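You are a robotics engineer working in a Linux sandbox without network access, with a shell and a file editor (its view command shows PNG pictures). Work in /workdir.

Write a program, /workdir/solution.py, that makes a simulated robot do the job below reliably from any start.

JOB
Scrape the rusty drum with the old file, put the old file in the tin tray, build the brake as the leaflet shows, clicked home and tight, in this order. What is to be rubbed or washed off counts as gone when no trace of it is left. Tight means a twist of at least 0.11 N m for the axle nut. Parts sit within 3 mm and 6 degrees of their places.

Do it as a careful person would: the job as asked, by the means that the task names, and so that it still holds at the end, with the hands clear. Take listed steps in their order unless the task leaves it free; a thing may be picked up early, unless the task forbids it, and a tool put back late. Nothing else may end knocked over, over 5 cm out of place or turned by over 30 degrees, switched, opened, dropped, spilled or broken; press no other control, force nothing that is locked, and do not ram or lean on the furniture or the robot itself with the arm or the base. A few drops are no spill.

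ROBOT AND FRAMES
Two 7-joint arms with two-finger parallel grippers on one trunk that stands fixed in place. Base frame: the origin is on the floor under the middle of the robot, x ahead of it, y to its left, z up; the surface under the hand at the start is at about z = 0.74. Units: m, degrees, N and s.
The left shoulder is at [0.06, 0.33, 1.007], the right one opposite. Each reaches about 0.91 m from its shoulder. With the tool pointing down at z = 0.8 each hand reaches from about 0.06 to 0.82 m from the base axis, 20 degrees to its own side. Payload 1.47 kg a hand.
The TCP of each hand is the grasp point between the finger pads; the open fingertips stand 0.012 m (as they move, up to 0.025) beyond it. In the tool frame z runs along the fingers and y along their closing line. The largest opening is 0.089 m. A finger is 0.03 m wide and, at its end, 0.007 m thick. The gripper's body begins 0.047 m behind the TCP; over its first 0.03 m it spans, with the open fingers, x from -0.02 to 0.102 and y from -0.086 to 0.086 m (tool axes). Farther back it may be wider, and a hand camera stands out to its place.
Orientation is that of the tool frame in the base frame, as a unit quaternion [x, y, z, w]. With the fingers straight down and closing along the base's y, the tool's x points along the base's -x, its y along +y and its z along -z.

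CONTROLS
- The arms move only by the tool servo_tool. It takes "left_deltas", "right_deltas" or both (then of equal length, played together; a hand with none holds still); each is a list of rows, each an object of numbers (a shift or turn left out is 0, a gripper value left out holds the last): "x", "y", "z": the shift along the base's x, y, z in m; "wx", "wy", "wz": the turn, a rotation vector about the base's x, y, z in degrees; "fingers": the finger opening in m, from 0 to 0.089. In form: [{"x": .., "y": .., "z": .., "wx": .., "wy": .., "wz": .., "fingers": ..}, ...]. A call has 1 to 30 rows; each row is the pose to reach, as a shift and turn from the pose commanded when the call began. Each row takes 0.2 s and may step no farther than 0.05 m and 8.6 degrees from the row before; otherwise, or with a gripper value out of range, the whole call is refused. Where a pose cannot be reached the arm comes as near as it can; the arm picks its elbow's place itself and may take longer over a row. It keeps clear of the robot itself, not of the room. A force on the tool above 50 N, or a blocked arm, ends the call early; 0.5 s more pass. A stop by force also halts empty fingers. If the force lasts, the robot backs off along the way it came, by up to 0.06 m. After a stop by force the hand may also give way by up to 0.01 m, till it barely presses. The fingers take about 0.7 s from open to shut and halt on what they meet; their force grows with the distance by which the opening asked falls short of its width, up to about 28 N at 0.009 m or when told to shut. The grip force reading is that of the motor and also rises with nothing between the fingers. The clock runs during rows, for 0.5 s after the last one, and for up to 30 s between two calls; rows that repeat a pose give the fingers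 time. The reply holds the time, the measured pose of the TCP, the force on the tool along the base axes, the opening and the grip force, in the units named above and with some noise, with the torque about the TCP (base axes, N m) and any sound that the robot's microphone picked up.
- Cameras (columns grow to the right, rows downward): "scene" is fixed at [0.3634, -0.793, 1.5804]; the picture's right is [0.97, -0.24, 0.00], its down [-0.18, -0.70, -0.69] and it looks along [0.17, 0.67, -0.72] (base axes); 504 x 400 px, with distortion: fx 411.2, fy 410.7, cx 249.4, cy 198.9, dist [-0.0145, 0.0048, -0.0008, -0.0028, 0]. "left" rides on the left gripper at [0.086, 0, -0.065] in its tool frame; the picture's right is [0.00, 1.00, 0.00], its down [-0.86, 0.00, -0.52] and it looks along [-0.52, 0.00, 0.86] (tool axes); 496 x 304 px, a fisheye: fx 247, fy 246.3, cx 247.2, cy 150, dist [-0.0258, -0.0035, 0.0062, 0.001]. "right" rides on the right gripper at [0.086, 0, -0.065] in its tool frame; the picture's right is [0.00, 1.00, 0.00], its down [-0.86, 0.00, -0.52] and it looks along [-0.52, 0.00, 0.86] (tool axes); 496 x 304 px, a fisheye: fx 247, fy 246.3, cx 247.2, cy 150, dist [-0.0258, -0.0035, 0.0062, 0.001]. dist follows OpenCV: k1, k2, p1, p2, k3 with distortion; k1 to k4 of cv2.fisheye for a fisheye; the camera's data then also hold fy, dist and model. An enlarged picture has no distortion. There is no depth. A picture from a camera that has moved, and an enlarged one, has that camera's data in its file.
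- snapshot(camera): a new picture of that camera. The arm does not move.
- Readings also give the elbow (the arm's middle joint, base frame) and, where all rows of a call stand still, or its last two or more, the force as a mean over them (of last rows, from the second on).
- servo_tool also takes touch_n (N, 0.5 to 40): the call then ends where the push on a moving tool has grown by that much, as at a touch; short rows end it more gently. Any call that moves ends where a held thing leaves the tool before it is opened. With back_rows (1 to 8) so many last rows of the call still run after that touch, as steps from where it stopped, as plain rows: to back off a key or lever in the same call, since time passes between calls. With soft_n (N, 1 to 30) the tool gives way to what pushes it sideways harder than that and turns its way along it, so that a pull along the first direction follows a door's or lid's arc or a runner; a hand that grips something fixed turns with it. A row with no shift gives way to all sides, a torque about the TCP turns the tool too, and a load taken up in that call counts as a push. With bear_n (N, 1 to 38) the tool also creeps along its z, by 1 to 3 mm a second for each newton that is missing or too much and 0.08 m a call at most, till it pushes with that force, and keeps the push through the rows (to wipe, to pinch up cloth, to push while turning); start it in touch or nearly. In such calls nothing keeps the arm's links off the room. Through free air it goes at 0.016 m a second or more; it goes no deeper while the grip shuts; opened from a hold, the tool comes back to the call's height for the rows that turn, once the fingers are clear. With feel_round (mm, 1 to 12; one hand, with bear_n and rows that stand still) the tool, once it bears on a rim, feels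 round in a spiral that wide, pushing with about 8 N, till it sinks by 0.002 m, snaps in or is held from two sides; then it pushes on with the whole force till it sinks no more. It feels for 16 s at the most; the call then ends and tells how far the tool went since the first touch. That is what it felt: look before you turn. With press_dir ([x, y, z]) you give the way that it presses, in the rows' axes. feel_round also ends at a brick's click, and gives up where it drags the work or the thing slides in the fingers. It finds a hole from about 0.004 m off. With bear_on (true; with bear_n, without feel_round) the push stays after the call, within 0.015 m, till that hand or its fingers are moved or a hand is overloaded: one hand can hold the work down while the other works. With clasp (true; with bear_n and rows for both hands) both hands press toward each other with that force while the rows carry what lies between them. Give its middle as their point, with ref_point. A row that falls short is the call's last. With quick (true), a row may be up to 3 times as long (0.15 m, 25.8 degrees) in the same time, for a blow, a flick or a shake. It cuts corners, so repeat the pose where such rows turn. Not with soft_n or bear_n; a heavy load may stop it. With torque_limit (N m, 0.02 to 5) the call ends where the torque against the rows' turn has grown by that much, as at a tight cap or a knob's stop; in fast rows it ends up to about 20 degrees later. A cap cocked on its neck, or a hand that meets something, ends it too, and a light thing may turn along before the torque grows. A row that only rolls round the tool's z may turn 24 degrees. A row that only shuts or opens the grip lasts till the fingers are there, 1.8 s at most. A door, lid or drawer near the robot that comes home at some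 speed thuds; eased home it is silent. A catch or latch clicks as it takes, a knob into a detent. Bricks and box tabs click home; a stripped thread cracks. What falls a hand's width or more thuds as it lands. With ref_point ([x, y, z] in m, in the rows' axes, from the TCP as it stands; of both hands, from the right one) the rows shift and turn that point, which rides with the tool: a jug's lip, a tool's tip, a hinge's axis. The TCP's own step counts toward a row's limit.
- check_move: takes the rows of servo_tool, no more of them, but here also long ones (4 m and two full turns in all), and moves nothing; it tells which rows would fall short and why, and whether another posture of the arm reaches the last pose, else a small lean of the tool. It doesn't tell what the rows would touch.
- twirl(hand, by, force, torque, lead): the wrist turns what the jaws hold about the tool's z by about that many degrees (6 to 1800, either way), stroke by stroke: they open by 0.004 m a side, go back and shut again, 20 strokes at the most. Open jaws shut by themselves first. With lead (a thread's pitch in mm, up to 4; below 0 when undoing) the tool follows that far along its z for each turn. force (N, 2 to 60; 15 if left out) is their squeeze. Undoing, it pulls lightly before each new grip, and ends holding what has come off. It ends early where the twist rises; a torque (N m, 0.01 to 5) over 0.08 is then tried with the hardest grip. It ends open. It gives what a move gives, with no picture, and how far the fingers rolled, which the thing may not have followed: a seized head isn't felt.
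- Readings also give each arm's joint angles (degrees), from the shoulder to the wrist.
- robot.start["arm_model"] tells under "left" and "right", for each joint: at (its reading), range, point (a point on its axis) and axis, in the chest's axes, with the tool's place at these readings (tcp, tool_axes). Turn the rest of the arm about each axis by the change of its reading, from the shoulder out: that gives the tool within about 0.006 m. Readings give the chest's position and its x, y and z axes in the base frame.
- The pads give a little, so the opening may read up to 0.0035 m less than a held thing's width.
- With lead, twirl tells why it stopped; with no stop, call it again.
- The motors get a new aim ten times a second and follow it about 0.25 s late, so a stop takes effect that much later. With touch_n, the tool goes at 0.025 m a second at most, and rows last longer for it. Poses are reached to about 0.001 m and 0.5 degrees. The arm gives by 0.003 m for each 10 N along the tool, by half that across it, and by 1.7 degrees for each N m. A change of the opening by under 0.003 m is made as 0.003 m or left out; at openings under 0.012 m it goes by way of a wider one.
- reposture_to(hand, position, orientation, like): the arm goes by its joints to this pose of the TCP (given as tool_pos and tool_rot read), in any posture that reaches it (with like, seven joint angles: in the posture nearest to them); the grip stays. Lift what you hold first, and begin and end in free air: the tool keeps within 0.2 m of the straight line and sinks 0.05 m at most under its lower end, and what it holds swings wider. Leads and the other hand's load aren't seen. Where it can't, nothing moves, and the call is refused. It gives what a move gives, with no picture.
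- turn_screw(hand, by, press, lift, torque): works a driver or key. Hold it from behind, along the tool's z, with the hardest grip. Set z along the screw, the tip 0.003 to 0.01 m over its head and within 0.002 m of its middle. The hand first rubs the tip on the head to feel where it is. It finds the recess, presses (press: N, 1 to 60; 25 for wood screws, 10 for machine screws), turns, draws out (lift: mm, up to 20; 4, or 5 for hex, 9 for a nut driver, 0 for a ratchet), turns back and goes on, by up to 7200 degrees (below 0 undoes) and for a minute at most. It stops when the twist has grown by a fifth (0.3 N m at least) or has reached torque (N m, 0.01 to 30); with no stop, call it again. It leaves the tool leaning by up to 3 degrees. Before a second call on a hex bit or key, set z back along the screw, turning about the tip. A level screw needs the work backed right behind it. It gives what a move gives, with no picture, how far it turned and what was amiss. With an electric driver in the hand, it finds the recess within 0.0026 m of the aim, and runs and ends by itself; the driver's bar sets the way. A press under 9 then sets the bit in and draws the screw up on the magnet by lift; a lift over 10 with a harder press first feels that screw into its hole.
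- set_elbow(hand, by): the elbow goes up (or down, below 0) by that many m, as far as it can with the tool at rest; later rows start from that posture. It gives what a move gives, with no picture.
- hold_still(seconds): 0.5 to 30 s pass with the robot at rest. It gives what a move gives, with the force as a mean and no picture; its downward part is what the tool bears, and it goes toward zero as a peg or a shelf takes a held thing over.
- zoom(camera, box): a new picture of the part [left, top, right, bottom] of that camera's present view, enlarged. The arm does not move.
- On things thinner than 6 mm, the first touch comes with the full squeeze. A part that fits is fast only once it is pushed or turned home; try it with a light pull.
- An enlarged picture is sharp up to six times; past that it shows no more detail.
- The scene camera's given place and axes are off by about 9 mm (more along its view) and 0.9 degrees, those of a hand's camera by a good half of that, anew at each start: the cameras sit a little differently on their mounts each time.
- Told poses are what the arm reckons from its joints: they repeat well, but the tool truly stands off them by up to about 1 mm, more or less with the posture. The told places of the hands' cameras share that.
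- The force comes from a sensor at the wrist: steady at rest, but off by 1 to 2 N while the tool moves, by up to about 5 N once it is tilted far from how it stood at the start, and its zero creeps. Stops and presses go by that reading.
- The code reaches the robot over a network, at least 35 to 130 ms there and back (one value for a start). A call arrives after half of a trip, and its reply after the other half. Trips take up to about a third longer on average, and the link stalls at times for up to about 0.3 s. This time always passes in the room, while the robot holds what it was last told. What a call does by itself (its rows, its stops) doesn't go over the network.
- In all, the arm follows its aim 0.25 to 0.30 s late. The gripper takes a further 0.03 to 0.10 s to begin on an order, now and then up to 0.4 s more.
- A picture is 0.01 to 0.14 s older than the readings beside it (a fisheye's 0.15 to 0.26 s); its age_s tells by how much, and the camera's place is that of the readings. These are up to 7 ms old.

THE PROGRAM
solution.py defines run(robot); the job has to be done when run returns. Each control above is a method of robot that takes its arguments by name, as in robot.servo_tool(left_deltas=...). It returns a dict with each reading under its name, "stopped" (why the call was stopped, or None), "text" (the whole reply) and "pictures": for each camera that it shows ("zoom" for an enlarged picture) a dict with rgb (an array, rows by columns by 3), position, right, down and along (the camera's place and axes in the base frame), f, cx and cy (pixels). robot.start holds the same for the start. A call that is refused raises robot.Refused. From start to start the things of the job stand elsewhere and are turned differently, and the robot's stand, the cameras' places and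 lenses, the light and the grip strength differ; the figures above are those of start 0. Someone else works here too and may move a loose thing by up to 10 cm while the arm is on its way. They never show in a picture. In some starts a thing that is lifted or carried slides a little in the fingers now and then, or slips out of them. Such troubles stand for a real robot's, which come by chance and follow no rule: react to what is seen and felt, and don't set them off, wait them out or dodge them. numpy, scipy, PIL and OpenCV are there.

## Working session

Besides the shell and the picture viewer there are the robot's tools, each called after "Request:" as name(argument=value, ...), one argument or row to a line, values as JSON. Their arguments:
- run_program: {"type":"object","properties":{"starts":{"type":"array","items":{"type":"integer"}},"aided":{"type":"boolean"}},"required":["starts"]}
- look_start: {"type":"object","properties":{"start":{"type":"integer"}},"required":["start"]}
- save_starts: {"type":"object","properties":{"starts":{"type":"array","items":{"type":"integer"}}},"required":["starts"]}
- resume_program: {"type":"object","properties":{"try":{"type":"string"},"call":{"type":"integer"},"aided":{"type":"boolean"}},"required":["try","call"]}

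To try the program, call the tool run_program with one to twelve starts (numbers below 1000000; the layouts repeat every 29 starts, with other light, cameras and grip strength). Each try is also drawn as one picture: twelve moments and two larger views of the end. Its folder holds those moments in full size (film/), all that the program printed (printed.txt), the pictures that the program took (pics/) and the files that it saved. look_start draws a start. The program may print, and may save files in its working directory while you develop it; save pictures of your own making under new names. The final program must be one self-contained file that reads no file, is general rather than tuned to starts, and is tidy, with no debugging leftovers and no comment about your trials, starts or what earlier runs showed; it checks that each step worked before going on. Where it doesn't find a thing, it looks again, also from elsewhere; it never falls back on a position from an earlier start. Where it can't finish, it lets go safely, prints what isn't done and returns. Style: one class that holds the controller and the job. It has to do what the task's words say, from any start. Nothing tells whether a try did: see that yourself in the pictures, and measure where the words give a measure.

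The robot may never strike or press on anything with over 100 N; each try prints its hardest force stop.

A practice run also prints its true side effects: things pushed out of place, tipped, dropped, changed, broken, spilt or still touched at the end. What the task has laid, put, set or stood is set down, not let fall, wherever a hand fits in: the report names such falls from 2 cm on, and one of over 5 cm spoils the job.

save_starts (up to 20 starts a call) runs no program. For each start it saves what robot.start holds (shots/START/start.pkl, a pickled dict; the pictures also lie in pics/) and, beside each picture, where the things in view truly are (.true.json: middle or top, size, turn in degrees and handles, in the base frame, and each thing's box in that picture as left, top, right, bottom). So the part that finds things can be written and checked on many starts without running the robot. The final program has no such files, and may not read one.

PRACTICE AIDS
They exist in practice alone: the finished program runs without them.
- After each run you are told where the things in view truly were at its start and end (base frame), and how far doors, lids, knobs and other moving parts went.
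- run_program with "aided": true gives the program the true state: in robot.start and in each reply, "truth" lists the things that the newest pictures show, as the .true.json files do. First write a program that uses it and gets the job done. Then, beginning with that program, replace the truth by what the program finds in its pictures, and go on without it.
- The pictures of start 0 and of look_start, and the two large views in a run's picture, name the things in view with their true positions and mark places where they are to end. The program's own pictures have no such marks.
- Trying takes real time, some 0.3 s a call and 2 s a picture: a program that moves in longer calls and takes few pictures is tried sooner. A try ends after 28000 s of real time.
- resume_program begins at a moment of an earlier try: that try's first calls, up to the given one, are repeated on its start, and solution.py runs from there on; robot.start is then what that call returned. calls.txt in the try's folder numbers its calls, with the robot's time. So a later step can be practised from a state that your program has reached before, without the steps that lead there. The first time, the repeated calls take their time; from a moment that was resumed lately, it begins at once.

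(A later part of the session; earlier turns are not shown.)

```bash
cd /workdir; cat src/50_robot.py src/55_survey.py
```

```text
class Trouble(Exception):
    """A step did not work."""


class Surprise(Trouble):
    """Things are not as they were thought to be."""


class BrakeJob:
    """Controller for both arms, and the job."""

    def __init__(self, robot):
        self.robot, self.state = robot, robot.start
        chest = frame(self.state["chest axes"][2], self.state["chest axes"][0],
                      1000 * np.array(self.state["chest position"]))
        self.arm = {hand: make_arm(robot.start["arm_model"][hand], chest) for hand in ("left", "right")}
        self.lens = {hand: robot.start["pictures"][hand] for hand in self.arm}
        self.mount = dict.fromkeys(self.arm, MOUNT)
        self.load = dict.fromkeys(self.arm)
        self.shapes = make_shapes()
        self.grasps = cache(lambda kind: make_grasps(kind, self.shapes[kind]))
        self.bias = {hand: np.zeros(3) for hand in self.arm}
        self.aim = {hand: self.tool(hand) for hand in self.arm}
        self.things, self.plate, self.board, self.table = [], None, None, 740.0
        self.clicks, self.rusty = 0, list(SECTORS)

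    # ------------------------------------------------------------ readings

    def tool(self, hand):
        pose = shift(1000 * np.array(self.state[hand + "_tool_pos"]) + self.bias[hand])
        pose[:3, :3] = Rotation.from_quat(self.state[hand + "_tool_rot"]).as_matrix()
        return pose

    def width(self, hand):
        return 1000 * self.state[hand + "_grip_width"]

    def force(self, hand):
        return np.array(self.state[hand + "_contact_force"])

    def joints(self, hand):
        return np.array(self.state[hand + "_joint angles"])

    def call(self, control, **arguments):
        """Runs a control that gives readings; tells why it stopped, if it did."""
        self.state = getattr(self.robot, control)(**arguments)
        stopped, sounds = self.state["stopped"], self.state["text"].partition("heard:")[2].partition("\n")[0]
        self.clicks += "snap" in sounds or "click" in sounds
        if stopped and "left the tool" in stopped:
            raise Surprise("a thing slipped out of the fingers")
        return stopped

    def rest(self, seconds=0.5):
        self.call("hold_still", seconds=seconds)

    # ------------------------------------------------------------ moving

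    def follow(self, paths, opening=None, **options):
        """Plays a list of poses for each hand in paths, going on from the poses last aimed at."""
        length = max(map(len, paths.values()))
        for first in range(0, length, 30):
            rows = {}
            for hand, path in paths.items():
                aim, rows[hand + "_deltas"] = self.aim[hand], []
                for pose in path[first:first + 30]:
                    row = dict(zip(("x", "y", "z", "wx", "wy", "wz"),
                                   np.r_[(pose - aim)[:3, 3] / 1000, twist(aim, pose)].tolist()))
                    rows[hand + "_deltas"].append(row if opening is None else dict(row, fingers=opening / 1000))
                    self.aim[hand] = pose
            stopped = self.call("servo_tool", **rows, **options)
            if stopped or "bear_n" in options:
                self.aim.update({hand: self.tool(hand) for hand in paths})
            if stopped:
                return stopped
        return None

    def move(self, hand, goal, step=45, opening=None, **options):
        """Straight move of a free hand, measured from where it truly stands."""
        self.aim[hand] = self.tool(hand)
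        return self.follow({hand: between(self.aim[hand], goal, step) + [goal]}, opening, **options)

    def align(self, hand, goal, step=30):
        """Straight move that is repeated till the hand stands exactly."""
        for _ in range(3):
            if self.move(hand, goal, step, **({"touch_n": 12} if step < 10 else {})):
                raise Surprise("the hand met something on its way")
            if norm((self.tool(hand) - goal)[:3, 3]) < 0.3 and norm(twist(self.tool(hand), goal)) < 0.3:
                return

    def rise(self, hand, height, step=20):
        return self.follow({hand: between(self.aim[hand], lifted(self.aim[hand], height), step)})

    def fingers(self, hand, opening):
        return self.follow({hand: [self.aim[hand]]}, opening)

    def sink(self, hand):
        """The way to aim so as to push straight down: it leans toward the shoulder, since the arm gives away from it."""
        return unit(0.23 * unit((self.arm[hand]["shoulder"] - self.tool(hand)[:3, 3]) * [1, 1, 0]) - Z)

    def press(self, hand, force, seconds=1.6, **options):
        """Pushes down with this force."""
        return self.follow({hand: [self.aim[hand]] * round(seconds / 0.2)}, bear_n=force,
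                           press_dir=self.sink(hand).tolist(), **options)

    def unload(self, hand, free):
        """Gives way till the hand feels what it felt in free air."""
        for _ in range(3):
            if norm(push := self.force(hand) - free) < 2:
                return
            self.follow({hand: [shift(push * [0.12, 0.12, 0] - 0.33 * push[2] * self.sink(hand)) @ self.aim[hand]] * 3})

    def ground(self, points):
        """Height of the table, or of the parts board, under each point."""
        height = np.full(points.shape[:-1], self.table)
        if self.board is not None:
            height[(np.abs(apply(inv(self.board), points)[..., :2]) < BOARD[:2] / 2).all(-1)] += BOARD[2]
        return height

    def obstacles(self, *but):
        """Surface points of all that is known to stand about."""
        for hand, thing in self.load.items():
            if thing is not None:
                thing["pose"] = self.tool(hand) @ thing["held"]
        return np.vstack([apply(thing["pose"], self.shapes[thing["kind"]]["skin"]) for thing in self.things
                          if not any(thing is other for other in but)])

    def surroundings(self, hand):
        """All that this hand and its load have to keep clear of."""
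        other = OTHER[hand]
        return np.vstack([self.obstacles(self.load[hand]), apply(self.tool(other), hand_frame(round(self.width(other))))])

    def room(self, tool, boxes, points, limit=16, grace=0):
        """Free distance round boxes that ride with the tool."""
        corners = apply(tool, corners_of(boxes))
        points = points[points[:, 2] > corners[:, 2].min() - limit]
        return min((corners[:, 2] - self.ground(corners)).min() + grace,
                   box_distance(boxes, apply(inv(tool), points), limit))

    def above(self, tool, boxes):
        """Height of the boxes' lowest corner over the table."""
        return apply(tool, corners_of(boxes))[:, 2].min() - self.table

    def burden(self, hand):
        """The hand's load as boxes."""
        thing = self.load[hand]
        if thing is None:
            return np.zeros((0, 2, 3))
        skin = apply(thing["held"], self.shapes[thing["kind"]]["skin"])
        slices = np.array_split(skin[np.argsort(skin[:, np.ptp(skin, axis=0).argmax()])], 6)
        return np.array([[piece.min(0), piece.max(0)] for piece in slices])

    def bulk(self, hand):
        """The hand and its load as boxes."""
        return np.concatenate([hand_boxes(round(self.width(hand))), self.burden(hand)])

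    def easiest(self, hand, paths, costs, boxes, points, margin=1.2):
        """Those of the paths (rows of tool poses) that are free and in reach, as (cost, index), the easiest first."""
        arm, paths = self.arm[hand], np.array(paths)
        costs = costs + strain(arm, paths).max(1)
        costs[(np.abs(np.diff(wrist_turn(arm, paths))) > 150).any(1)] = np.inf
        for i in np.argsort(costs)[:np.isfinite(costs).sum()]:
            if all(self.room(tool, boxes, points, margin + 1) > margin for tool in paths[i]) \
                    and all(posture(arm, tool) is not None for tool in paths[i]):
                yield costs[i], i

    def choose(self, what, *arguments):
        """Index of the easiest path."""
        for _, index in self.easiest(*arguments):
            return index
        raise Trouble("there is no way to " + what)

    def raised(self, hand, pose, level, free):
        """A pose at least this high, with a free way to the given one, and its joint angles."""
        rise, inward = max(level - pose[2, 3], 0), unit((self.arm[hand]["shoulder"] - pose[:3, 3]) * [1, 1, 0])
        back = pose[:3, 2] * [1, 1, 0] * rise / min(pose[2, 2], -0.5)
        for aside in (0 * X, 25 * inward, back, 50 * inward, 90 * inward, -50 * inward, -100 * inward)[:7 if rise else 1]:
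            above = shift(aside + rise * Z) @ pose
            if (joints := posture(self.arm[hand], above, 6)) is not None and free(between(pose, above, 8)):
                return above, joints
        return None, None

    def travel(self, hand, goal, detour=True):
        """Takes the hand to the goal: straight up, by its joints through free air, and straight down."""
        arm, start, boxes, points = self.arm[hand], self.tool(hand), self.bulk(hand), self.surroundings(hand)
        tight = min(self.room(pose, boxes, points) for pose in (start, goal))
        tight -= max(1, tight / 3)

        def free(poses, margin=tight, headroom=0):
            return all(self.room(pose, boxes, points, MARGIN + 1) > margin and self.above(pose, boxes) > headroom
                       for pose in poses)

        if norm(twist(start, goal)) < 12 and norm((goal - start)[:2, 3]) < 15 and free(between(start, goal, 8, 3)):
            return self.align(hand, goal, 45)
        for level in self.table + np.array([0, 100, 140, 180, 215, 250, 290, 340]):
            up, begin = (start, self.joints(hand)) if start[2, 3] >= level else self.raised(hand, start, level, free)
            down, end = self.raised(hand, goal, level, free)
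            if up is None or down is None:
                continue
            steps = np.linspace(begin, end, 3 + int(np.abs(end - begin) @ [4, 4, 2, 3, 2, 2, 1] / 6))
            if not free((forward(arm, joints)[0] for joints in steps), MARGIN, HEADROOM - 5):
                continue
            if up is not start and self.move(hand, up):
                raise Surprise("the hand was stopped as it rose")
            try:
                stopped = self.call("reposture_to", hand=hand, position=((down[:3, 3] - self.bias[hand]) / 1000).tolist(),
                                    orientation=Rotation.from_matrix(down[:3, :3]).as_quat().tolist(),
                                    like=end.tolist())
            except self.robot.Refused:
                start = self.tool(hand)
                continue
            self.aim[hand] = self.tool(hand)
            if stopped or (level > goal[2, 3] and self.move(hand, goal, 30)):
                raise Surprise("the hand was stopped on its way")
            return None
        if not detour:
            raise Trouble("there is no free way for the " + hand + " hand")
        self.park(hand)
        return self.travel(hand, goal, False)

    def park(self, hand):
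        side = np.sign(self.arm[hand]["shoulder"][1])
        home = placed(downward(20 * side), self.arm[hand]["shoulder"] + (280, 150 * side, 60))
        if norm((self.tool(hand) - home)[:3, 3]) > 20:
            self.travel(hand, home, False)

    # ------------------------------------------------------------ looking

    def picture(self, hand, centre, radius):
        """An enlarged view, from where the hand stands, of the ball with this centre and radius."""
        self.rest()
        lens, tool = self.lens[hand], self.tool(hand)
        ray = apply(inv(tool @ self.mount[hand]), centre)
        middle = np.radians(angle(ray, Z)) * lens["f"] * unit(ray[:2]) + (lens["cx"], lens["cy"])
        half = np.clip(lens["f"] * np.arctan(radius / norm(ray)), 30, 140)
        middle = np.clip(middle, half, np.array(lens["rgb"].shape[1::-1]) - half)
        shot = self.robot.zoom(camera=hand, box=np.r_[middle - half, middle + half].tolist())["pictures"]["zoom"]
        return dict(rgb=shot["rgb"], pose=tool @ self.mount[hand], f=shot["f"], c=np.array([shot["cx"], shot["cy"]]),
                    tool=tool, fingers=hand_boxes(round(self.width(hand)))[:8], hand=hand)

    def viewpoints(self, hand, centre, distance, radius, count, apart):
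        """Hand poses from which the camera sees a place from sides that lie so many degrees apart."""
        arm, points, boxes = self.arm[hand], self.surroundings(hand), self.bulk(hand)
        spot = MOUNT[:3, 3] + distance * turn(-np.clip(55 * radius / distance, 17, 30) * Y)[:3, 2]
        outward = heading(centre - arm["shoulder"])
        tools = np.array([placed(downward(outward + yaw, pitch, roll), centre) @ shift(-spot) for yaw, pitch, roll
                          in grid(np.arange(-135, 136, 45), (-12, 2, 17, 32, 47, 60), (-22, 0, 22))])
        eyes = unit(tools[:, :3] @ MOUNT[:, 3] - centre)
        cost = 0.5 * strain(arm, tools) + (angle(eyes, Z) / (0.8 * apart)) ** 2
        aside = points[(points[:, 2] > centre[2] + 25) & (norm(points - centre) < distance)] - centre
        cost += [30 * (radius < 90 and (norm(np.cross(aside, eye)) < 14).any()) for eye in eyes]
        chosen, last = [], self.tool(hand)
        while len(chosen) < count:
            order = cost + np.array([norm(twist(last, tool)) for tool in tools]) / 250
            for i in np.argsort(order)[:np.isfinite(order).sum()]:
                if self.above(tools[i], boxes) > HEADROOM and self.room(tools[i], boxes, points, MARGIN + 4) > MARGIN + 3 \
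                        and posture(arm, tools[i]) is not None:
                    break
                cost[i] = np.inf
            else:
                break
            chosen.append(last := tools[i])
            cost += 12 * np.maximum(1 - angle(eyes, eyes[i]) / apart, 0) ** 2
        return chosen

    def views(self, centre, radius, count=2, apart=48, hand=None):
        """Views of the ball with this centre and radius, by the given hand or else by the nearer one."""
        hand = hand or min(self.arm, key=lambda side: norm(self.arm[side]["shoulder"] - centre) + 60 * (side == "right"))
        self.park(OTHER[hand])
        if radius > 90 and self.load[hand] is None and self.width(hand) < WIDE - 3:
            self.fingers(hand, WIDE)
        found, distance = [], np.interp(radius, (70, 115, 250), (165, 250, 440))
        distance = max(distance, 2 * self.burden(hand)[..., 2].max(initial=0))
        for tool in self.viewpoints(hand, centre, distance, radius, count, apart):
            self.travel(hand, tool)
            found.append(self.picture(hand, centre, radius))
        return found

    def screened(self, views, thing):
        """The views, each knowing which other things may hide this one."""
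        centre, radius = self.ball(thing)
        screens = [(self.shapes[other["kind"]], other["pose"]) for other in self.things
                   if other["kind"] != "board" and not any(other is one for one in (thing, *self.load.values()))
                   and norm(self.ball(other)[0] - centre) < self.ball(other)[1] + radius + 30]
        loads = {hand: self.burden(hand)[:0 if load is thing else None] for hand, load in self.load.items()}
        return [dict(view, screens=screens, fingers=np.concatenate([view["fingers"], loads[view["hand"]]])) for view in views]

    def ball(self, thing):
        """Centre and radius of a ball round the thing."""
        shape = self.shapes[thing["kind"]]
        return apply(thing["pose"], shape["middle"]), shape["size"]

    def glance(self, hand, thing, limits, axes=np.eye(4), span=3, swing=0):
        """One look at a thing from where the hand stands: its pose and support, which is None if too little shows.

        It is sought within the span, and within the swing about the y axis of the axes;
        limits tell how far off it is likely to be along and about these axes.
        """
        shape, pose, (centre, radius) = self.shapes[thing["kind"]], thing["pose"], self.ball(thing)
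        (view,) = self.screened([self.picture(hand, centre, min(radius, 100) + 9 + span)], thing)
        shown = showing(shape, pose, view)
        if len(shown) < 20:
            return pose, None
        shifts = grid(*(spaced(-span, span, 1) if limit > 0.45 else [0] for limit in limits[:3])) @ axes[:3, :3].T
        poses = [turn(a * axes[:3, 1], axes[:3, 3]) @ pose for a in np.unique(spaced(-swing, swing, 100 / radius))]
        start = search(shape, poses, shifts, [view], 1, 1, shown)[0]
        axes = placed(axes, centre)
        step = settle(lambda s: [(view, carried(nudged(axes, s) @ inv(axes) @ pose, shown))],
                      np.r_[apply(inv(axes) @ start, shape["middle"]), twist(pose, start) @ axes[:3, :3]], limits,
                      (2, 1.3, 0.9, 0.6, 0.35, 0.2))
        pose = nudged(axes, step) @ inv(axes) @ pose
        return pose, support(view, carried(pose, shown)).mean()
    # ------------------------------------------------------------ finding things

    def all(self, kind):
        return [thing for thing in self.things if thing["kind"] == kind]

    def forget(self, thing):
        self.things = [other for other in self.things if other is not thing]

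    def missing(self):
        return [kind for kind, (count, _) in STOCK.items() for _ in range(count - len(self.all(kind)))]

    def on_bench(self, x, y, height=0):
        """Pose at this place on the table, in the axes of the plate."""
        return self.plate @ shift(x, y, height - 60)

    def find_plate(self):
        """Finds the backing plate, and by it how the cameras truly sit and how the two arms agree."""
        shape, starts = self.shapes["plate"], [pinhole(self.lens[hand], self.tool(hand)) for hand in self.arm]
        places = grid(spaced(-200, 200, 4), spaced(-250, 250, 4), (-20, 0, 20))
        self.plate = search(shape, [shift(600, 0, self.table + 60)], places, starts, 6, 1)[0]
        self.things = [dict(kind="plate", pose=self.plate, fixed=True)]
        sheet = locate(self.shapes["leaflet"], self.on_bench(270, -30), starts, (100, 190), 18)[0]
        self.things.append(dict(kind="leaflet", pose=sheet))
        seen = {}
        for hand in self.arm:
            for count in (4, 6):
                views = self.views(self.plate[:3, 3] + 20 * Z, 115, count, hand=hand)
                self.mount[hand], seen[hand], borne = hand_eye(shape, self.plate, views, MOUNT)
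                if borne > 0.7:
                    break
            else:
                raise Trouble("the backing plate was not found")
        self.bias["right"] = (seen["left"] - seen["right"])[:3, 3]
        self.aim["right"] = self.tool("right")
        self.plate = frame(Z, seen["left"][:3, 0] + seen["right"][:3, 0], seen["left"][:3, 3])
        self.table = sheet[2, 3] = self.plate[2, 3] - 60
        self.things[0]["pose"] = self.plate
        self.things.append(dict(kind="block", pose=self.on_bench(-196, -59), fixed=True))

    def find_big(self, views):
        """Finds the board, the leaflet, the drum and the tray, near their last places if they have any."""
        spot = self.on_bench(50, -320)
        for kind, poses, spans, swing in (("board", [self.on_bench(-20, 385)], (12, 12), 2),
                                          ("leaflet", [self.on_bench(270, -30)], (100, 190), 18),
                                          ("drum", [spot @ OPEN_UP, spot], (190, 210), 0),
                                          ("tray", [self.on_bench(-160, -320) @ turn(90 * Z)], (130, 170), 45)):
            known = self.all(kind)
            if any(thing.get("fixed") for thing in known):
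                continue
            for places, span, spin in ([thing["pose"] for thing in known], (16, 16), min(swing, 3)), (poses, spans, swing):
                pose, borne = max((locate(self.shapes[kind], pose, self.facing(views, dict(kind=kind, pose=pose), 0.3)[:6],
                                          span, spin) for pose in places), key=lambda found: found[1], default=(None, 0))
                if borne > 0.55 or kind == "board" and places:
                    self.things = [thing for thing in self.things if thing["kind"] != kind]
                    self.things.append(dict(kind=kind, pose=pose, fixed=kind == "board"))
                    break
        self.board = self.all("board")[0]["pose"]

    def facing(self, views, thing, share):
        """Those views that show at least this share of a thing, nearest first."""
        skin = self.shapes[thing["kind"]]["skin"]
        points = apply(thing["pose"], skin[::len(skin) // 60 + 1])
        return sorted((view for view in views if in_sight(view, points).mean() > share),
                      key=lambda view: norm(view["pose"][:3, 3] - points.mean(0)))

    def examine(self, thing, span=8):
        """Looks closely at a thing that is thought to lie at about its pose; tells whether it is there."""
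        centre, radius = self.ball(thing)
        views = self.screened(self.views(centre, max(42, radius + 14)), thing)
        if len(views) < 2:
            return False
        pose, borne = recognise(thing["kind"], self.shapes[thing["kind"]], centre, views, span, thing["pose"])
        if borne > 0.62:
            thing["pose"] = pose
        return borne > 0.62

    def examine_big(self, kind, radius, swing):
        """Makes sure of where the drum or the tray stands."""
        (thing,) = self.all(kind)
        views = self.screened(self.views(self.ball(thing)[0], radius, 2, 30, "right"), thing)
        pose, borne = locate(self.shapes[kind], thing["pose"], views, (30, 30), swing) if views else (None, 0)
        if borne < 0.55:
            raise Surprise("the " + kind + " is not where it was")
        if kind == "drum":
            turned = [pose @ turn(yaw * Z) for yaw in np.arange(-45, 45, 1.5)]
            pose = fit(self.shapes[kind], search(self.shapes["studs"], turned, np.zeros((1, 3)), views, 1.5, 1)[0],
                       views, STANDING)[0]
        thing["pose"] = pose
        return thing

    def find_parts(self, views, skipped):
        """Guesses from colours where the missing things lie, and makes sure of each from close by."""
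        axes = [np.arange(low, high, CELL) for low, high in BENCH.T]
        spots, size = apply(self.plate, grid(*axes, [0])), tuple(map(len, axes))
        on_plate, points = norm((spots - self.plate[:3, 3])[:, :2]) < 97, self.obstacles(*self.all("board"), *self.all("block"))
        spots[:, 2] = np.where(on_plate, self.plate[2, 3], self.ground(spots)) + 5
        fields = {}
        for where, level in ((~on_plate, 0), (on_plate, self.plate[2, 3] + 2)):
            for look, values in colour_map(spots[where], views, points[points[:, 2] > level]).items():
                fields.setdefault(look, np.zeros(size, np.float32)).ravel()[where] = values

        def cells(thing):
            return (apply(inv(self.plate) @ thing["pose"], self.shapes[thing["kind"]]["skin"])[:, :2] - BENCH[0])[:, ::-1] / CELL

        free = np.ones(size, np.float32)
        for thing in skipped:
            cv2.fillConvexPoly(free, cv2.convexHull(cells(thing).astype(np.int32)), 0)
        for kind in self.missing():
            shape, untried = self.shapes[kind], free.copy()
            for _ in range(4):
                score, cell, pose = best_footprint(kind, shape, fields[STOCK[kind][1]] * untried)
                if score < 0.25:
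                    break
                thing = dict(kind=kind, pose=placed(pose, spots[cell]) @ shift(-shape["middle"]))
                thing["pose"] = lifted(thing["pose"], spots[cell, 2] - 5 - self.span(thing)[0])
                untried *= 1 - stamp(cells(thing), size, 2)
                if self.examine(thing) and all(norm(self.ball(thing)[0] - self.ball(other)[0]) > 8 for other in self.things):
                    self.things.append(thing)
                    free *= 1 - stamp(cells(thing), size, 2)
                    break

    def survey(self):
        """Looks over the bench, forgets what is no longer in its place and finds what is missing."""
        for aside in ((0, 0), (-40, -90), (40, 90)):
            views = [view for tile in TILES for view in self.views(self.on_bench(*np.add(tile, aside))[:3, 3], 250, 2, 30)]
            self.find_big(views)
            for thing in [thing for thing in self.things if thing["kind"] in STOCK and not thing.get("fixed")
                          and not any(thing is load for load in self.load.values())]:
                near = self.facing(self.screened(views, thing), thing, 0.7)[:3]
                pose, shares = fit(self.shapes[thing["kind"]], thing["pose"], near, (0.5, 0.5, 0.5, 1, 1, 1))
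                if near and shares.mean() < 0.55:
                    self.forget(thing)
            self.find_parts(views, self.all("leaflet") + self.all("tray") * (not any(aside)))
            if not self.missing() and self.all("drum") and self.all("tray"):
                return
        raise Trouble("not found: " + ", ".join(self.missing() + [kind for kind in ("drum", "tray") if not self.all(kind)]))
```

```bash
cd /workdir; cat src/58_grasping.py src/60_handling.py src/62_scrape.py
```

```text
    # ------------------------------------------------------------ choosing grasps

    def options(self, hand, kind, pose, points, spare):
        """For a part at this pose: each grasp's least cost, and a function that works a grasp out."""
        arm, grasps = self.arm[hand], self.grasps(kind)
        tools = (pose @ grasps["spins"])[None] @ grasps["tool"][:, None]
        points = points[norm(points - pose[:3, 3]) < 330]
        boxes = hand_boxes(opened(grasps["width"], spare))
        corners = corners_of(boxes).T
        tips = (tools[..., :3, :3] @ corners[:, :8] + tools[..., :3, 3:]).swapaxes(-1, -2)
        fair = ((tips[..., 2] - self.ground(tips)).min(-1) > 1) & (angle(tools[..., :3, 2], -Z) < 66)
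        fair &= (tools[..., 2, :3] @ corners).min(-1) + tools[..., 2, 3] > self.table + 1
        costs = np.where(fair, strain(arm, tools), np.inf)

        @cache
        def work_out(index):
            best = np.inf, None
            for spin in np.argsort(costs[index]):
                tool, cost = tools[index, spin], costs[index, spin]
                if cost >= best[0]:
                    break
                room = self.room(tool, boxes, points, 4, 3)
                cost += 0.12 * max(4 - room, 0) ** 2
                if room > 0.8 and cost < best[0] and np.isfinite(strain(arm, lifted(tool, 25))) \
                        and all(self.room(lifted(tool, h), boxes, points, 1) > 0.8 for h in (0, 8, 20, 40)) \
                        and posture(arm, tool) is not None:
                    best = cost, tool
            return best

        return costs.min(1), work_out

    def cheapest(self, kind, *ends, patience=600):
        """The grasp that suits all these options best: cost, grip and a tool pose for each."""
        own = self.grasps(kind)["cost"]
        least, best = own + sum(bound for bound, _ in ends), (np.inf, None, None)
        for index in np.argsort(least)[:patience]:
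            if least[index] >= best[0] - 0.05:
                break
            cost, tools = own[index], []
            for _, work_out in ends:
                if cost < best[0]:
                    more, tool = work_out(index)
                    cost, tools = cost + more, tools + [tool]
            if cost < best[0]:
                best = cost, self.grasps(kind)["tool"][index], tools
        return best

    # ------------------------------------------------------------ handling parts
    # A grip is the tool's pose in a thing's axes; a load's "held" is its pose in the tool's axes.

    def span(self, thing):
        """Lowest and highest level of a thing."""
        heights = apply(thing["pose"], self.shapes[thing["kind"]]["skin"])[:, 2]
        return heights.min(), heights.max()

    def holds(self, hand):
        grasps = self.grasps(self.load[hand]["kind"])
        return grasps["least"] - 5.5 < self.width(hand) < grasps["width"] + 2.5

    def check_hold(self, hand):
        if not self.holds(hand):
            raise Surprise("the " + self.load[hand]["kind"] + " is not held")

    def reach(self, hand, tool):
        """Goes the last bit to a grasp, minding touches, and backs off if the fingers meet something early."""
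        start = self.tool(hand)
        self.move(hand, tool, touch_n=4)
        if norm((self.tool(hand) - tool)[:3, 3]) > 3.5:
            self.move(hand, start)
            raise Surprise("the fingers met something")

    def close_on(self, hand, thing, grip, tool):
        """Shuts the fingers on a thing that was planned to be taken with this grip and tool pose."""
        self.fingers(hand, 0)
        thing["held"] = shift(apply(inv(self.tool(hand)), tool[:3, 3]) * [1, 0, 1]) @ inv(grip)
        self.load[hand] = thing

    def let_go(self, hand, spare=5):
        thing, self.load[hand] = self.load[hand], None
        thing["pose"] = self.tool(hand) @ thing["held"]
        self.fingers(hand, opened(self.grasps(thing["kind"])["width"], spare))

    def pick(self, hand, thing, grip, tool):
        """Takes a thing with this grip; a last look from just above corrects the tool pose."""
        width = self.grasps(thing["kind"])["width"]
        height = max(18, self.span(thing)[1] + 8 - apply(tool, corners_of(hand_boxes(width)[:1]))[:, 2].min())
        self.park(OTHER[hand])
        self.fingers(hand, opened(width))
        self.travel(hand, lifted(tool, height))
        pose, borne = self.glance(hand, thing, (2, 2, 0.3, 0.01, 0.01, 2))
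        if borne is not None and borne < 0.5:
            self.forget(thing)
            raise Surprise("the " + thing["kind"] + " is not where it was")
        tool, thing["pose"] = placed(tool, apply(pose @ inv(thing["pose"]), tool[:3, 3])), pose
        self.align(hand, lifted(tool, height))
        self.reach(hand, tool)
        self.close_on(hand, thing, grip, tool)
        self.rise(hand, 30)
        self.check_hold(hand)

    def check_load(self, hand):
        """Looks how the load truly sits between the fingers; it may have slid or swung."""
        thing = self.load[hand]
        for span, swing, limits in (3, 0, (1.5, 0.4, 1, 0.5, 4, 0.5)), (12, 20, (8, 0.4, 8, 0.5, 15, 0.5)):
            self.check_hold(hand)
            thing["pose"] = self.tool(hand) @ thing["held"]
            pose, borne = self.glance(hand, thing, limits, self.tool(hand), span, swing)
            if borne is None:
                return
            if borne > 0.5:
                thing["held"] = inv(self.tool(hand)) @ pose
                return

    def set_down(self, hand, release, rest):
        """Lets the load go at this pose, or where it first touches, and looks how it came to rest."""
        thing = self.load[hand]
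        self.travel(hand, lifted(release @ inv(thing["held"]), 25))
        self.check_load(hand)
        self.move(hand, lifted(release @ inv(thing["held"]), 8))
        self.move(hand, lifted(release @ inv(thing["held"]), -4), touch_n=2)
        self.let_go(hand, 9)
        self.rise(hand, 45)
        thing.update(pose=rest, doubtful=False)
        if not self.examine(thing, 12):
            self.forget(thing)
            raise Surprise("the " + thing["kind"] + " did not stay where it was put")

    def stages(self, thing, *hands):
        """Ways to set a part down within reach of these hands: cost, pose at which it is let go, pose in which it comes to rest."""
        tilt, kind = angle(thing["pose"][:3, 2], Z), thing["kind"]
        ways = [(0, 0, 0)]
        if kind == "spring":
            ways = [(12, max(tilt, 90), max(tilt, 90))]
        elif tilt > 45 and kind not in LONG:
            ways = [(0, 0, 0), (0.6, 20, 0), (0.6, -20, 0), (7, 90, 90), (7.5, 105, 90), (12, tilt, tilt)]
            ways += [(1.5, 40, 0), (1.5, -40, 0)] * (kind in ("bearing", "retainer", "nut"))
        spots = self.plate[:3, 3] + grid(np.arange(-230, 151, 10), np.arange(-60, 481, 10), [0])
        spots[:, 2] = self.ground(spots)
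        spots = spots[norm((spots - self.plate[:3, 3])[:, :2]) > 150]
        shoulders, others = [self.arm[hand]["shoulder"] for hand in hands], KDTree(self.obstacles(thing)[::2, :2])
        awkward = np.max([((norm((spots - shoulder)[:, :2]) - 510) / 90) ** 2 for shoulder in shoulders], 0)
        inward = heading(shoulders[0] - spots.mean(0))
        for cost, release, rest in ways:
            for yaw in range(0, 360, 45) if kind in LONG else (0, 60, -60):
                poses = [turn((inward + yaw) * Z) @ turn(a * Y) for a in (release, rest)]
                skins = [apply(pose, self.shapes[kind]["skin"]) for pose in poses]
                bases = [np.r_[skin[:, :2].mean(0), skin[:, 2].min()] for skin in skins]
                footprint = np.unique(np.round((skins[1] - bases[1])[:, :2] / 8), axis=0) * 8
                free = others.query(spots[:, None, :2] + footprint, distance_upper_bound=60)[0].min(1).clip(1, 60)
                rating = np.where(free > 11, awkward + 60 / free, np.inf)
                if np.isfinite(rating.min()):
                    yield (cost + 0.3 * rating.min(),
                           *(shift(spots[rating.argmin()] - base) @ pose for base, pose in zip(bases, poses)))

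    def put_aside(self, hand):
        """Sets the load down on a free spot."""
        thing = self.load[hand]
        grasps, points = self.grasps(thing["kind"]), self.obstacles(thing)
        ways = [(cost, release @ spin, rest) for cost, release, rest in self.stages(thing, hand) for spin in grasps["spins"]]
        paths = [[lifted(release @ inv(thing["held"]), height) for height in (3, 30)] for _, release, _ in ways]
        best = self.choose("set the " + thing["kind"] + " down", hand, paths, np.array([way[0] for way in ways]),
                           hand_boxes(opened(grasps["width"])), points)
        self.set_down(hand, *ways[best][1:])

    def meeting(self, grips):
        """Where in the air a part is best passed between hands that hold it with these grips."""
        left, right = grips["left"][:3, 2], grips["right"][:3, 2]
        across = unit(right - left) if norm(right - left) > 0.1 else grips["left"][:3, 0]
        own = inv(frame(across, left + right + 0.01 * grips["left"][:3, 0]))
        poses = np.array([shift(x, y, self.table + 230) @ turn(yaw * Z) @ turn(tilt * Y) @ frame(Y, -Z) @ own
                          for x, y, yaw, tilt in grid(self.plate[0, 3] + [-170, -130], (-60, 0, 60), (-40, -20, 0, 20, 40),
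                                                      np.arange(-180, 180, 20))])
        cost = sum(strain(self.arm[hand], poses @ grip) for hand, grip in grips.items())
        for i in np.argsort(cost)[:12]:
            if np.isfinite(cost[i]) and all(posture(self.arm[hand], drawn_back(poses[i] @ grip, back)) is not None
                                            for hand, grip in grips.items() for back in (0, 130)):
                return cost[i], poses[i]
        return np.inf, None

    def ranked(self, kind, end, count=60):
        """The best grasps under these options, as (cost, grip, tool pose)."""
        grasps, (bound, work_out), found = self.grasps(kind), end, []
        for index in np.argsort(grasps["cost"] + bound)[:min(6 * count, np.isfinite(bound).sum())]:
            cost, tool = work_out(index)
            if tool is not None:
                found.append((cost + grasps["cost"][index], grasps["tool"][index], tool))
        return sorted(found, key=lambda option: option[0])[:count]

    def passing(self, kind, giver, gives, takes):
        """The cheapest pair of ranked grasps that lets the giver pass a part to the other hand, and where."""
        wide, best = opened(self.grasps(kind)["width"]), (np.inf, None, None, None)
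        for give, take in sorted(((g, t) for g in gives for t in takes), key=lambda pair: pair[0][0] + pair[1][0]):
            cost = give[0] + take[0]
            if cost + 2.5 > best[0]:
                break
            if all(hands_apart(drawn_back(give[1], one), wide, drawn_back(take[1], other), wide) > 4
                   for one, other in ((0, 0), (0, 20), (20, 0), (0, 50), (50, 0))):
                more, pose = self.meeting({giver: give[1], OTHER[giver]: take[1]})
                if cost + more < best[0]:
                    best = cost + more, give, take, pose
        return best

    def hand_over(self, giver, grip, pose):
        """Passes the giver's load, held at this pose, to the other hand, which takes it with this grip."""
        taker, thing, tool = OTHER[giver], self.load[giver], pose @ grip
        wide = opened(self.grasps(thing["kind"])["width"])
        self.travel(giver, pose @ inv(thing["held"]))
        self.check_load(giver)
        self.align(giver, pose @ inv(thing["held"]))
        self.fingers(taker, wide)
        self.travel(taker, drawn_back(tool, 130))
        self.check_hold(giver)
        self.align(taker, drawn_back(tool, 40))
        self.reach(taker, tool)
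        self.load[giver] = None
        self.close_on(taker, thing, grip, tool)
        self.fingers(giver, wide)
        self.follow({giver: between(self.aim[giver], drawn_back(self.aim[giver], 110), 20)})
        self.park(giver)
        self.check_hold(taker)

    def plans(self, thing, goal):
        """Ways to get a part to its goal: cost, the first hand, its grip and tool pose, and what comes then."""
        kind, points, best = thing["kind"], self.obstacles(thing), np.inf
        takes = {hand: self.options(hand, kind, thing["pose"], points, 9) for hand in self.arm}
        puts = {hand: self.options(hand, kind, goal, points, 5) for hand in self.arm}
        for bound, _ in puts.values():
            bound[~self.grasps(kind)["final"]] = np.inf
        hands = [hand for hand in self.arm if np.isfinite(takes[hand][0]).any()]
        last = min(self.arm, key=lambda hand: puts[hand][0].min() + 2 * (hand not in hands))
        for hand in hands if not thing.get("doubtful") else ():
            cost, grip, tools = self.cheapest(kind, takes[hand], puts[hand])
            if grip is not None:
                best = min(best, cost)
                yield cost, hand, grip, tools[0], dict(place=tools[1] @ inv(grip))
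        for extra, release, rest, hand in sorted(((*stage, hand) for hand in hands for stage in self.stages(thing, hand, last)),
                                                 key=lambda stage: stage[0]):
            if extra + 3.5 > best:
                break
            cost, grip, tools = self.cheapest(kind, takes[hand], self.options(hand, kind, release, points, 5))
            if grip is not None and 0.3 * cost + extra + 3 < best:
                after = min(self.cheapest(kind, self.options(then, kind, rest, points, 9), puts[then])[0] for then in self.arm)
                best = min(best, cost := 0.3 * cost + extra + 1.5 + min(after, 25))
                yield cost, hand, grip, tools[0], dict(release=tools[1] @ inv(grip), rest=rest)
        for hand in hands if best > 9 else ():
            cost, give, take, pose = self.passing(kind, hand, self.ranked(kind, takes[hand]), self.ranked(kind, puts[OTHER[hand]]))
            if pose is not None:
                yield cost + 2, hand, *give[1:], dict(meeting=pose, grip=take[1], place=take[2] @ inv(take[1]))

    def fetch(self, kind, goal):
        """Gets a loose part into a hand with a grip that suits the goal; gives the hand and the part's pose there."""
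        for _ in range(5):
            loose = [thing for thing in self.all(kind) if not thing.get("fixed")]
            astray = [thing for thing in loose if norm((self.ball(thing)[0] - goal[:3, 3])[:2]) < 170
                      and self.span(thing)[1] > self.plate[2, 3]]
            plans = [(thing, *plan) for thing in astray or loose for plan in self.plans(thing, goal)]
            if not plans:
                raise Trouble("there is no way to take the " + kind)
            thing, _, hand, grip, tool, then = min(plans, key=lambda plan: plan[1])
            self.pick(hand, thing, grip, tool)
            if "release" in then:
                self.set_down(hand, **then)
                continue
            if "meeting" in then:
                self.hand_over(hand, then["grip"], then["meeting"])
                hand = OTHER[hand]
            return hand, then["place"]
        raise Trouble("the " + kind + " could not be turned the right way")

    # ------------------------------------------------------------ scraping

    def take_file(self):
        """Gets the file into the right hand, in line with the fingers; the left hand offers it by the blade."""
        (file,), grasps = self.all("file"), self.grasps("file")
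        by_handle = [(0, spin @ file_grip()) for spin in grasps["spins"]]
        by_blade = [(cost, grip) for cost, grip in zip(grasps["cost"], grasps["tool"])
                    if grip[0, 3] > 20 and abs(grip[0, 2]) < 0.1]
        if self.load["right"] is not file:
            for hand, takes in ("left", by_handle), ("right", by_blade):
                gives = self.ranked("file", self.options(hand, "file", file["pose"], self.obstacles(file), 9), 200)
                _, give, take, pose = self.passing("file", hand, gives, takes)
                if pose is not None:
                    break
            else:
                raise Trouble("there is no way to take the file")
            self.pick(hand, file, *give[1:])
            if hand == "left":
                self.hand_over(hand, take[1], pose)
        if norm(apply(file["held"], FILE_END) - apply(inv(file_grip()), FILE_END)) > 30 or abs(file["held"][0, 1]) < 0.9:
            for hand, takes in ("right", by_blade), ("left", by_handle):
                _, _, take, pose = self.passing("file", hand, [(0, inv(file["held"]))], takes)
                if pose is None:
                    raise Trouble("there is no way to grip the file anew")
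                self.hand_over(hand, take[1], pose)
        return file

    def scrape_sector(self, drum, azimuth, count):
        """Rubs the file's end to and fro over one sector of the drum's floor.

        The file stands upright and moves along the fingers' closing line, so that it cannot swing in them.
        """
        hand, file, floor = "right", self.take_file(), apply(drum["pose"], 41.5 * Z)
        across = compass(heading(floor - self.arm[hand]["shoulder"]) - 90)

        def holding(yaw, lean, side=0, radius=57, height=0):
            upright = turn(lean * across) @ downward(azimuth + side + yaw)
            upright = upright @ turn(np.degrees(np.arcsin(file["held"][0, 0])) * -Y)
            return placed(upright, floor + radius * compass(azimuth + side) + height * Z) @ shift(-apply(file["held"], FILE_END))

        ways = grid((0, 180), np.arange(0, 13, 1.5))
        paths = [[holding(*way, height=60), *(holding(*way, side, 77) for side in (-42, 0, 42))] for way in ways]
        way = ways[self.choose("reach into the drum", hand, paths, ways[:, 1], hand_boxes(24), self.obstacles(file), 20)]
        self.travel(hand, holding(*way, height=72))
        self.check_load(hand)
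        pose, borne = self.glance(hand, drum, (1, 1, 0.1, 0.01, 0.01, 0.1))
        if borne is not None and borne < 0.45:
            raise Surprise("the drum is not where it was")
        drum["pose"], floor = pose, apply(pose, 41.5 * Z)
        self.align(hand, holding(*way, height=50))
        free = self.force(hand)
        self.move(hand, holding(*way, height=-14), touch_n=2)
        self.press(hand, 12)
        eye, end = self.mount[hand][:3, 3], apply(file["held"], FILE_END)
        sunk = (floor - apply(self.tool(hand), end))[2]
        if abs(sunk) > 14:
            self.rise(hand, 70)
            raise Surprise("the file does not reach the drum's floor")
        file["held"] = shift(-sunk * (end - eye) / (end - eye)[2]) @ file["held"]
        track = [holding(*way, *point) for point in strokes(38.5 + 0.55 * way[1], 76.5, count)]
        for first in range(0, len(track), 30):
            sunk = (apply(self.aim[hand] @ file["held"], FILE_END) - floor)[2]
            if sunk < -12:
                break
            self.follow({hand: [lifted(pose, sunk) for pose in track[first:first + 30]]}, bear_n=12, press_dir=[0, 0, -1])
            self.check_hold(hand)
        self.unload(hand, free)
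        self.rise(hand, 15)
        self.move(hand, holding(*way, height=72))

    def rusty_sectors(self, drum):
        """The sectors of the drum's floor that still show rust."""
        views = self.screened(self.views(apply(drum["pose"], 41.5 * Z), 95, 3, 22, "right"), drum)
        azimuths = rust_left(self.shapes["drum"], drum["pose"], views)
        return [sector for sector in SECTORS if (np.abs(wrap(azimuths - sector)) < 1 + 180 / len(SECTORS)).any()]

    def scrape_drum(self):
        drum = self.examine_big("drum", 115, 0) if self.load["right"] else self.stand_drum()
        for _ in range(4):
            while self.rusty:
                self.scrape_sector(drum, self.rusty[0], 40)
                self.rusty.pop(0)
            self.rusty = self.rusty_sectors(drum)
            if not self.rusty:
                return
        print("There may be a trace of rust left.")

    def stow_file(self):
        """Stands the file's end in the tray and lowers the handle; the file swings in the fingers till it lies."""
        hand, file = "right", self.take_file()
        tray = self.examine_big("tray", 170, 6)

        def laying(yaw, slant, slope):
            lying = tray["pose"] @ turn(yaw * Z) @ shift(14 * Z) @ turn(-90 * X)
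            handle = apply(lying @ turn(slope * Z, FILE_END), file_grip()[:3, 3])
            return placed(lying @ file_grip(slant), handle)

        ways = grid((0, 180), (38, 46, 54))
        paths = [[laying(*way, 5.5), lifted(laying(*way, way[1]), 30)] for way in ways]
        yaw, slant = ways[self.choose("reach the tray", hand, paths, ways[:, 1] / 8, hand_boxes(34), self.obstacles(file))]
        self.travel(hand, lifted(laying(yaw, slant, slant), 45))
        self.check_load(hand)
        slid = apply(inv(file["held"]), np.zeros(3))[0] - file_grip()[0, 3]
        path = [tray["pose"] @ turn(yaw * Z) @ shift(slid, 0, 0) @ inv(tray["pose"] @ turn(yaw * Z)) @ laying(yaw, slant, slope)
                for slope in spaced(2, slant, 4)[::-1]]
        self.move(hand, lifted(path[0], 25))
        self.follow({hand: path}, touch_n=5)
        if (self.tool(hand) - path[-1])[2, 3] > 14:
            self.rise(hand, 150)
            raise Surprise("the file does not go into the tray")
        self.let_go(hand, 10)
        self.rise(hand, 60)
        file["pose"] = tray["pose"] @ turn(yaw * Z) @ shift(16 * Z)
        if not self.examine(file, 12) or (np.abs(apply(inv(tray["pose"]) @ file["pose"], [FILE_END, -FILE_END])) > (148, 43, 26)).any():
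            self.forget(file)
            raise Surprise("the file does not lie in the tray")
        file["fixed"] = tray["fixed"] = True
```

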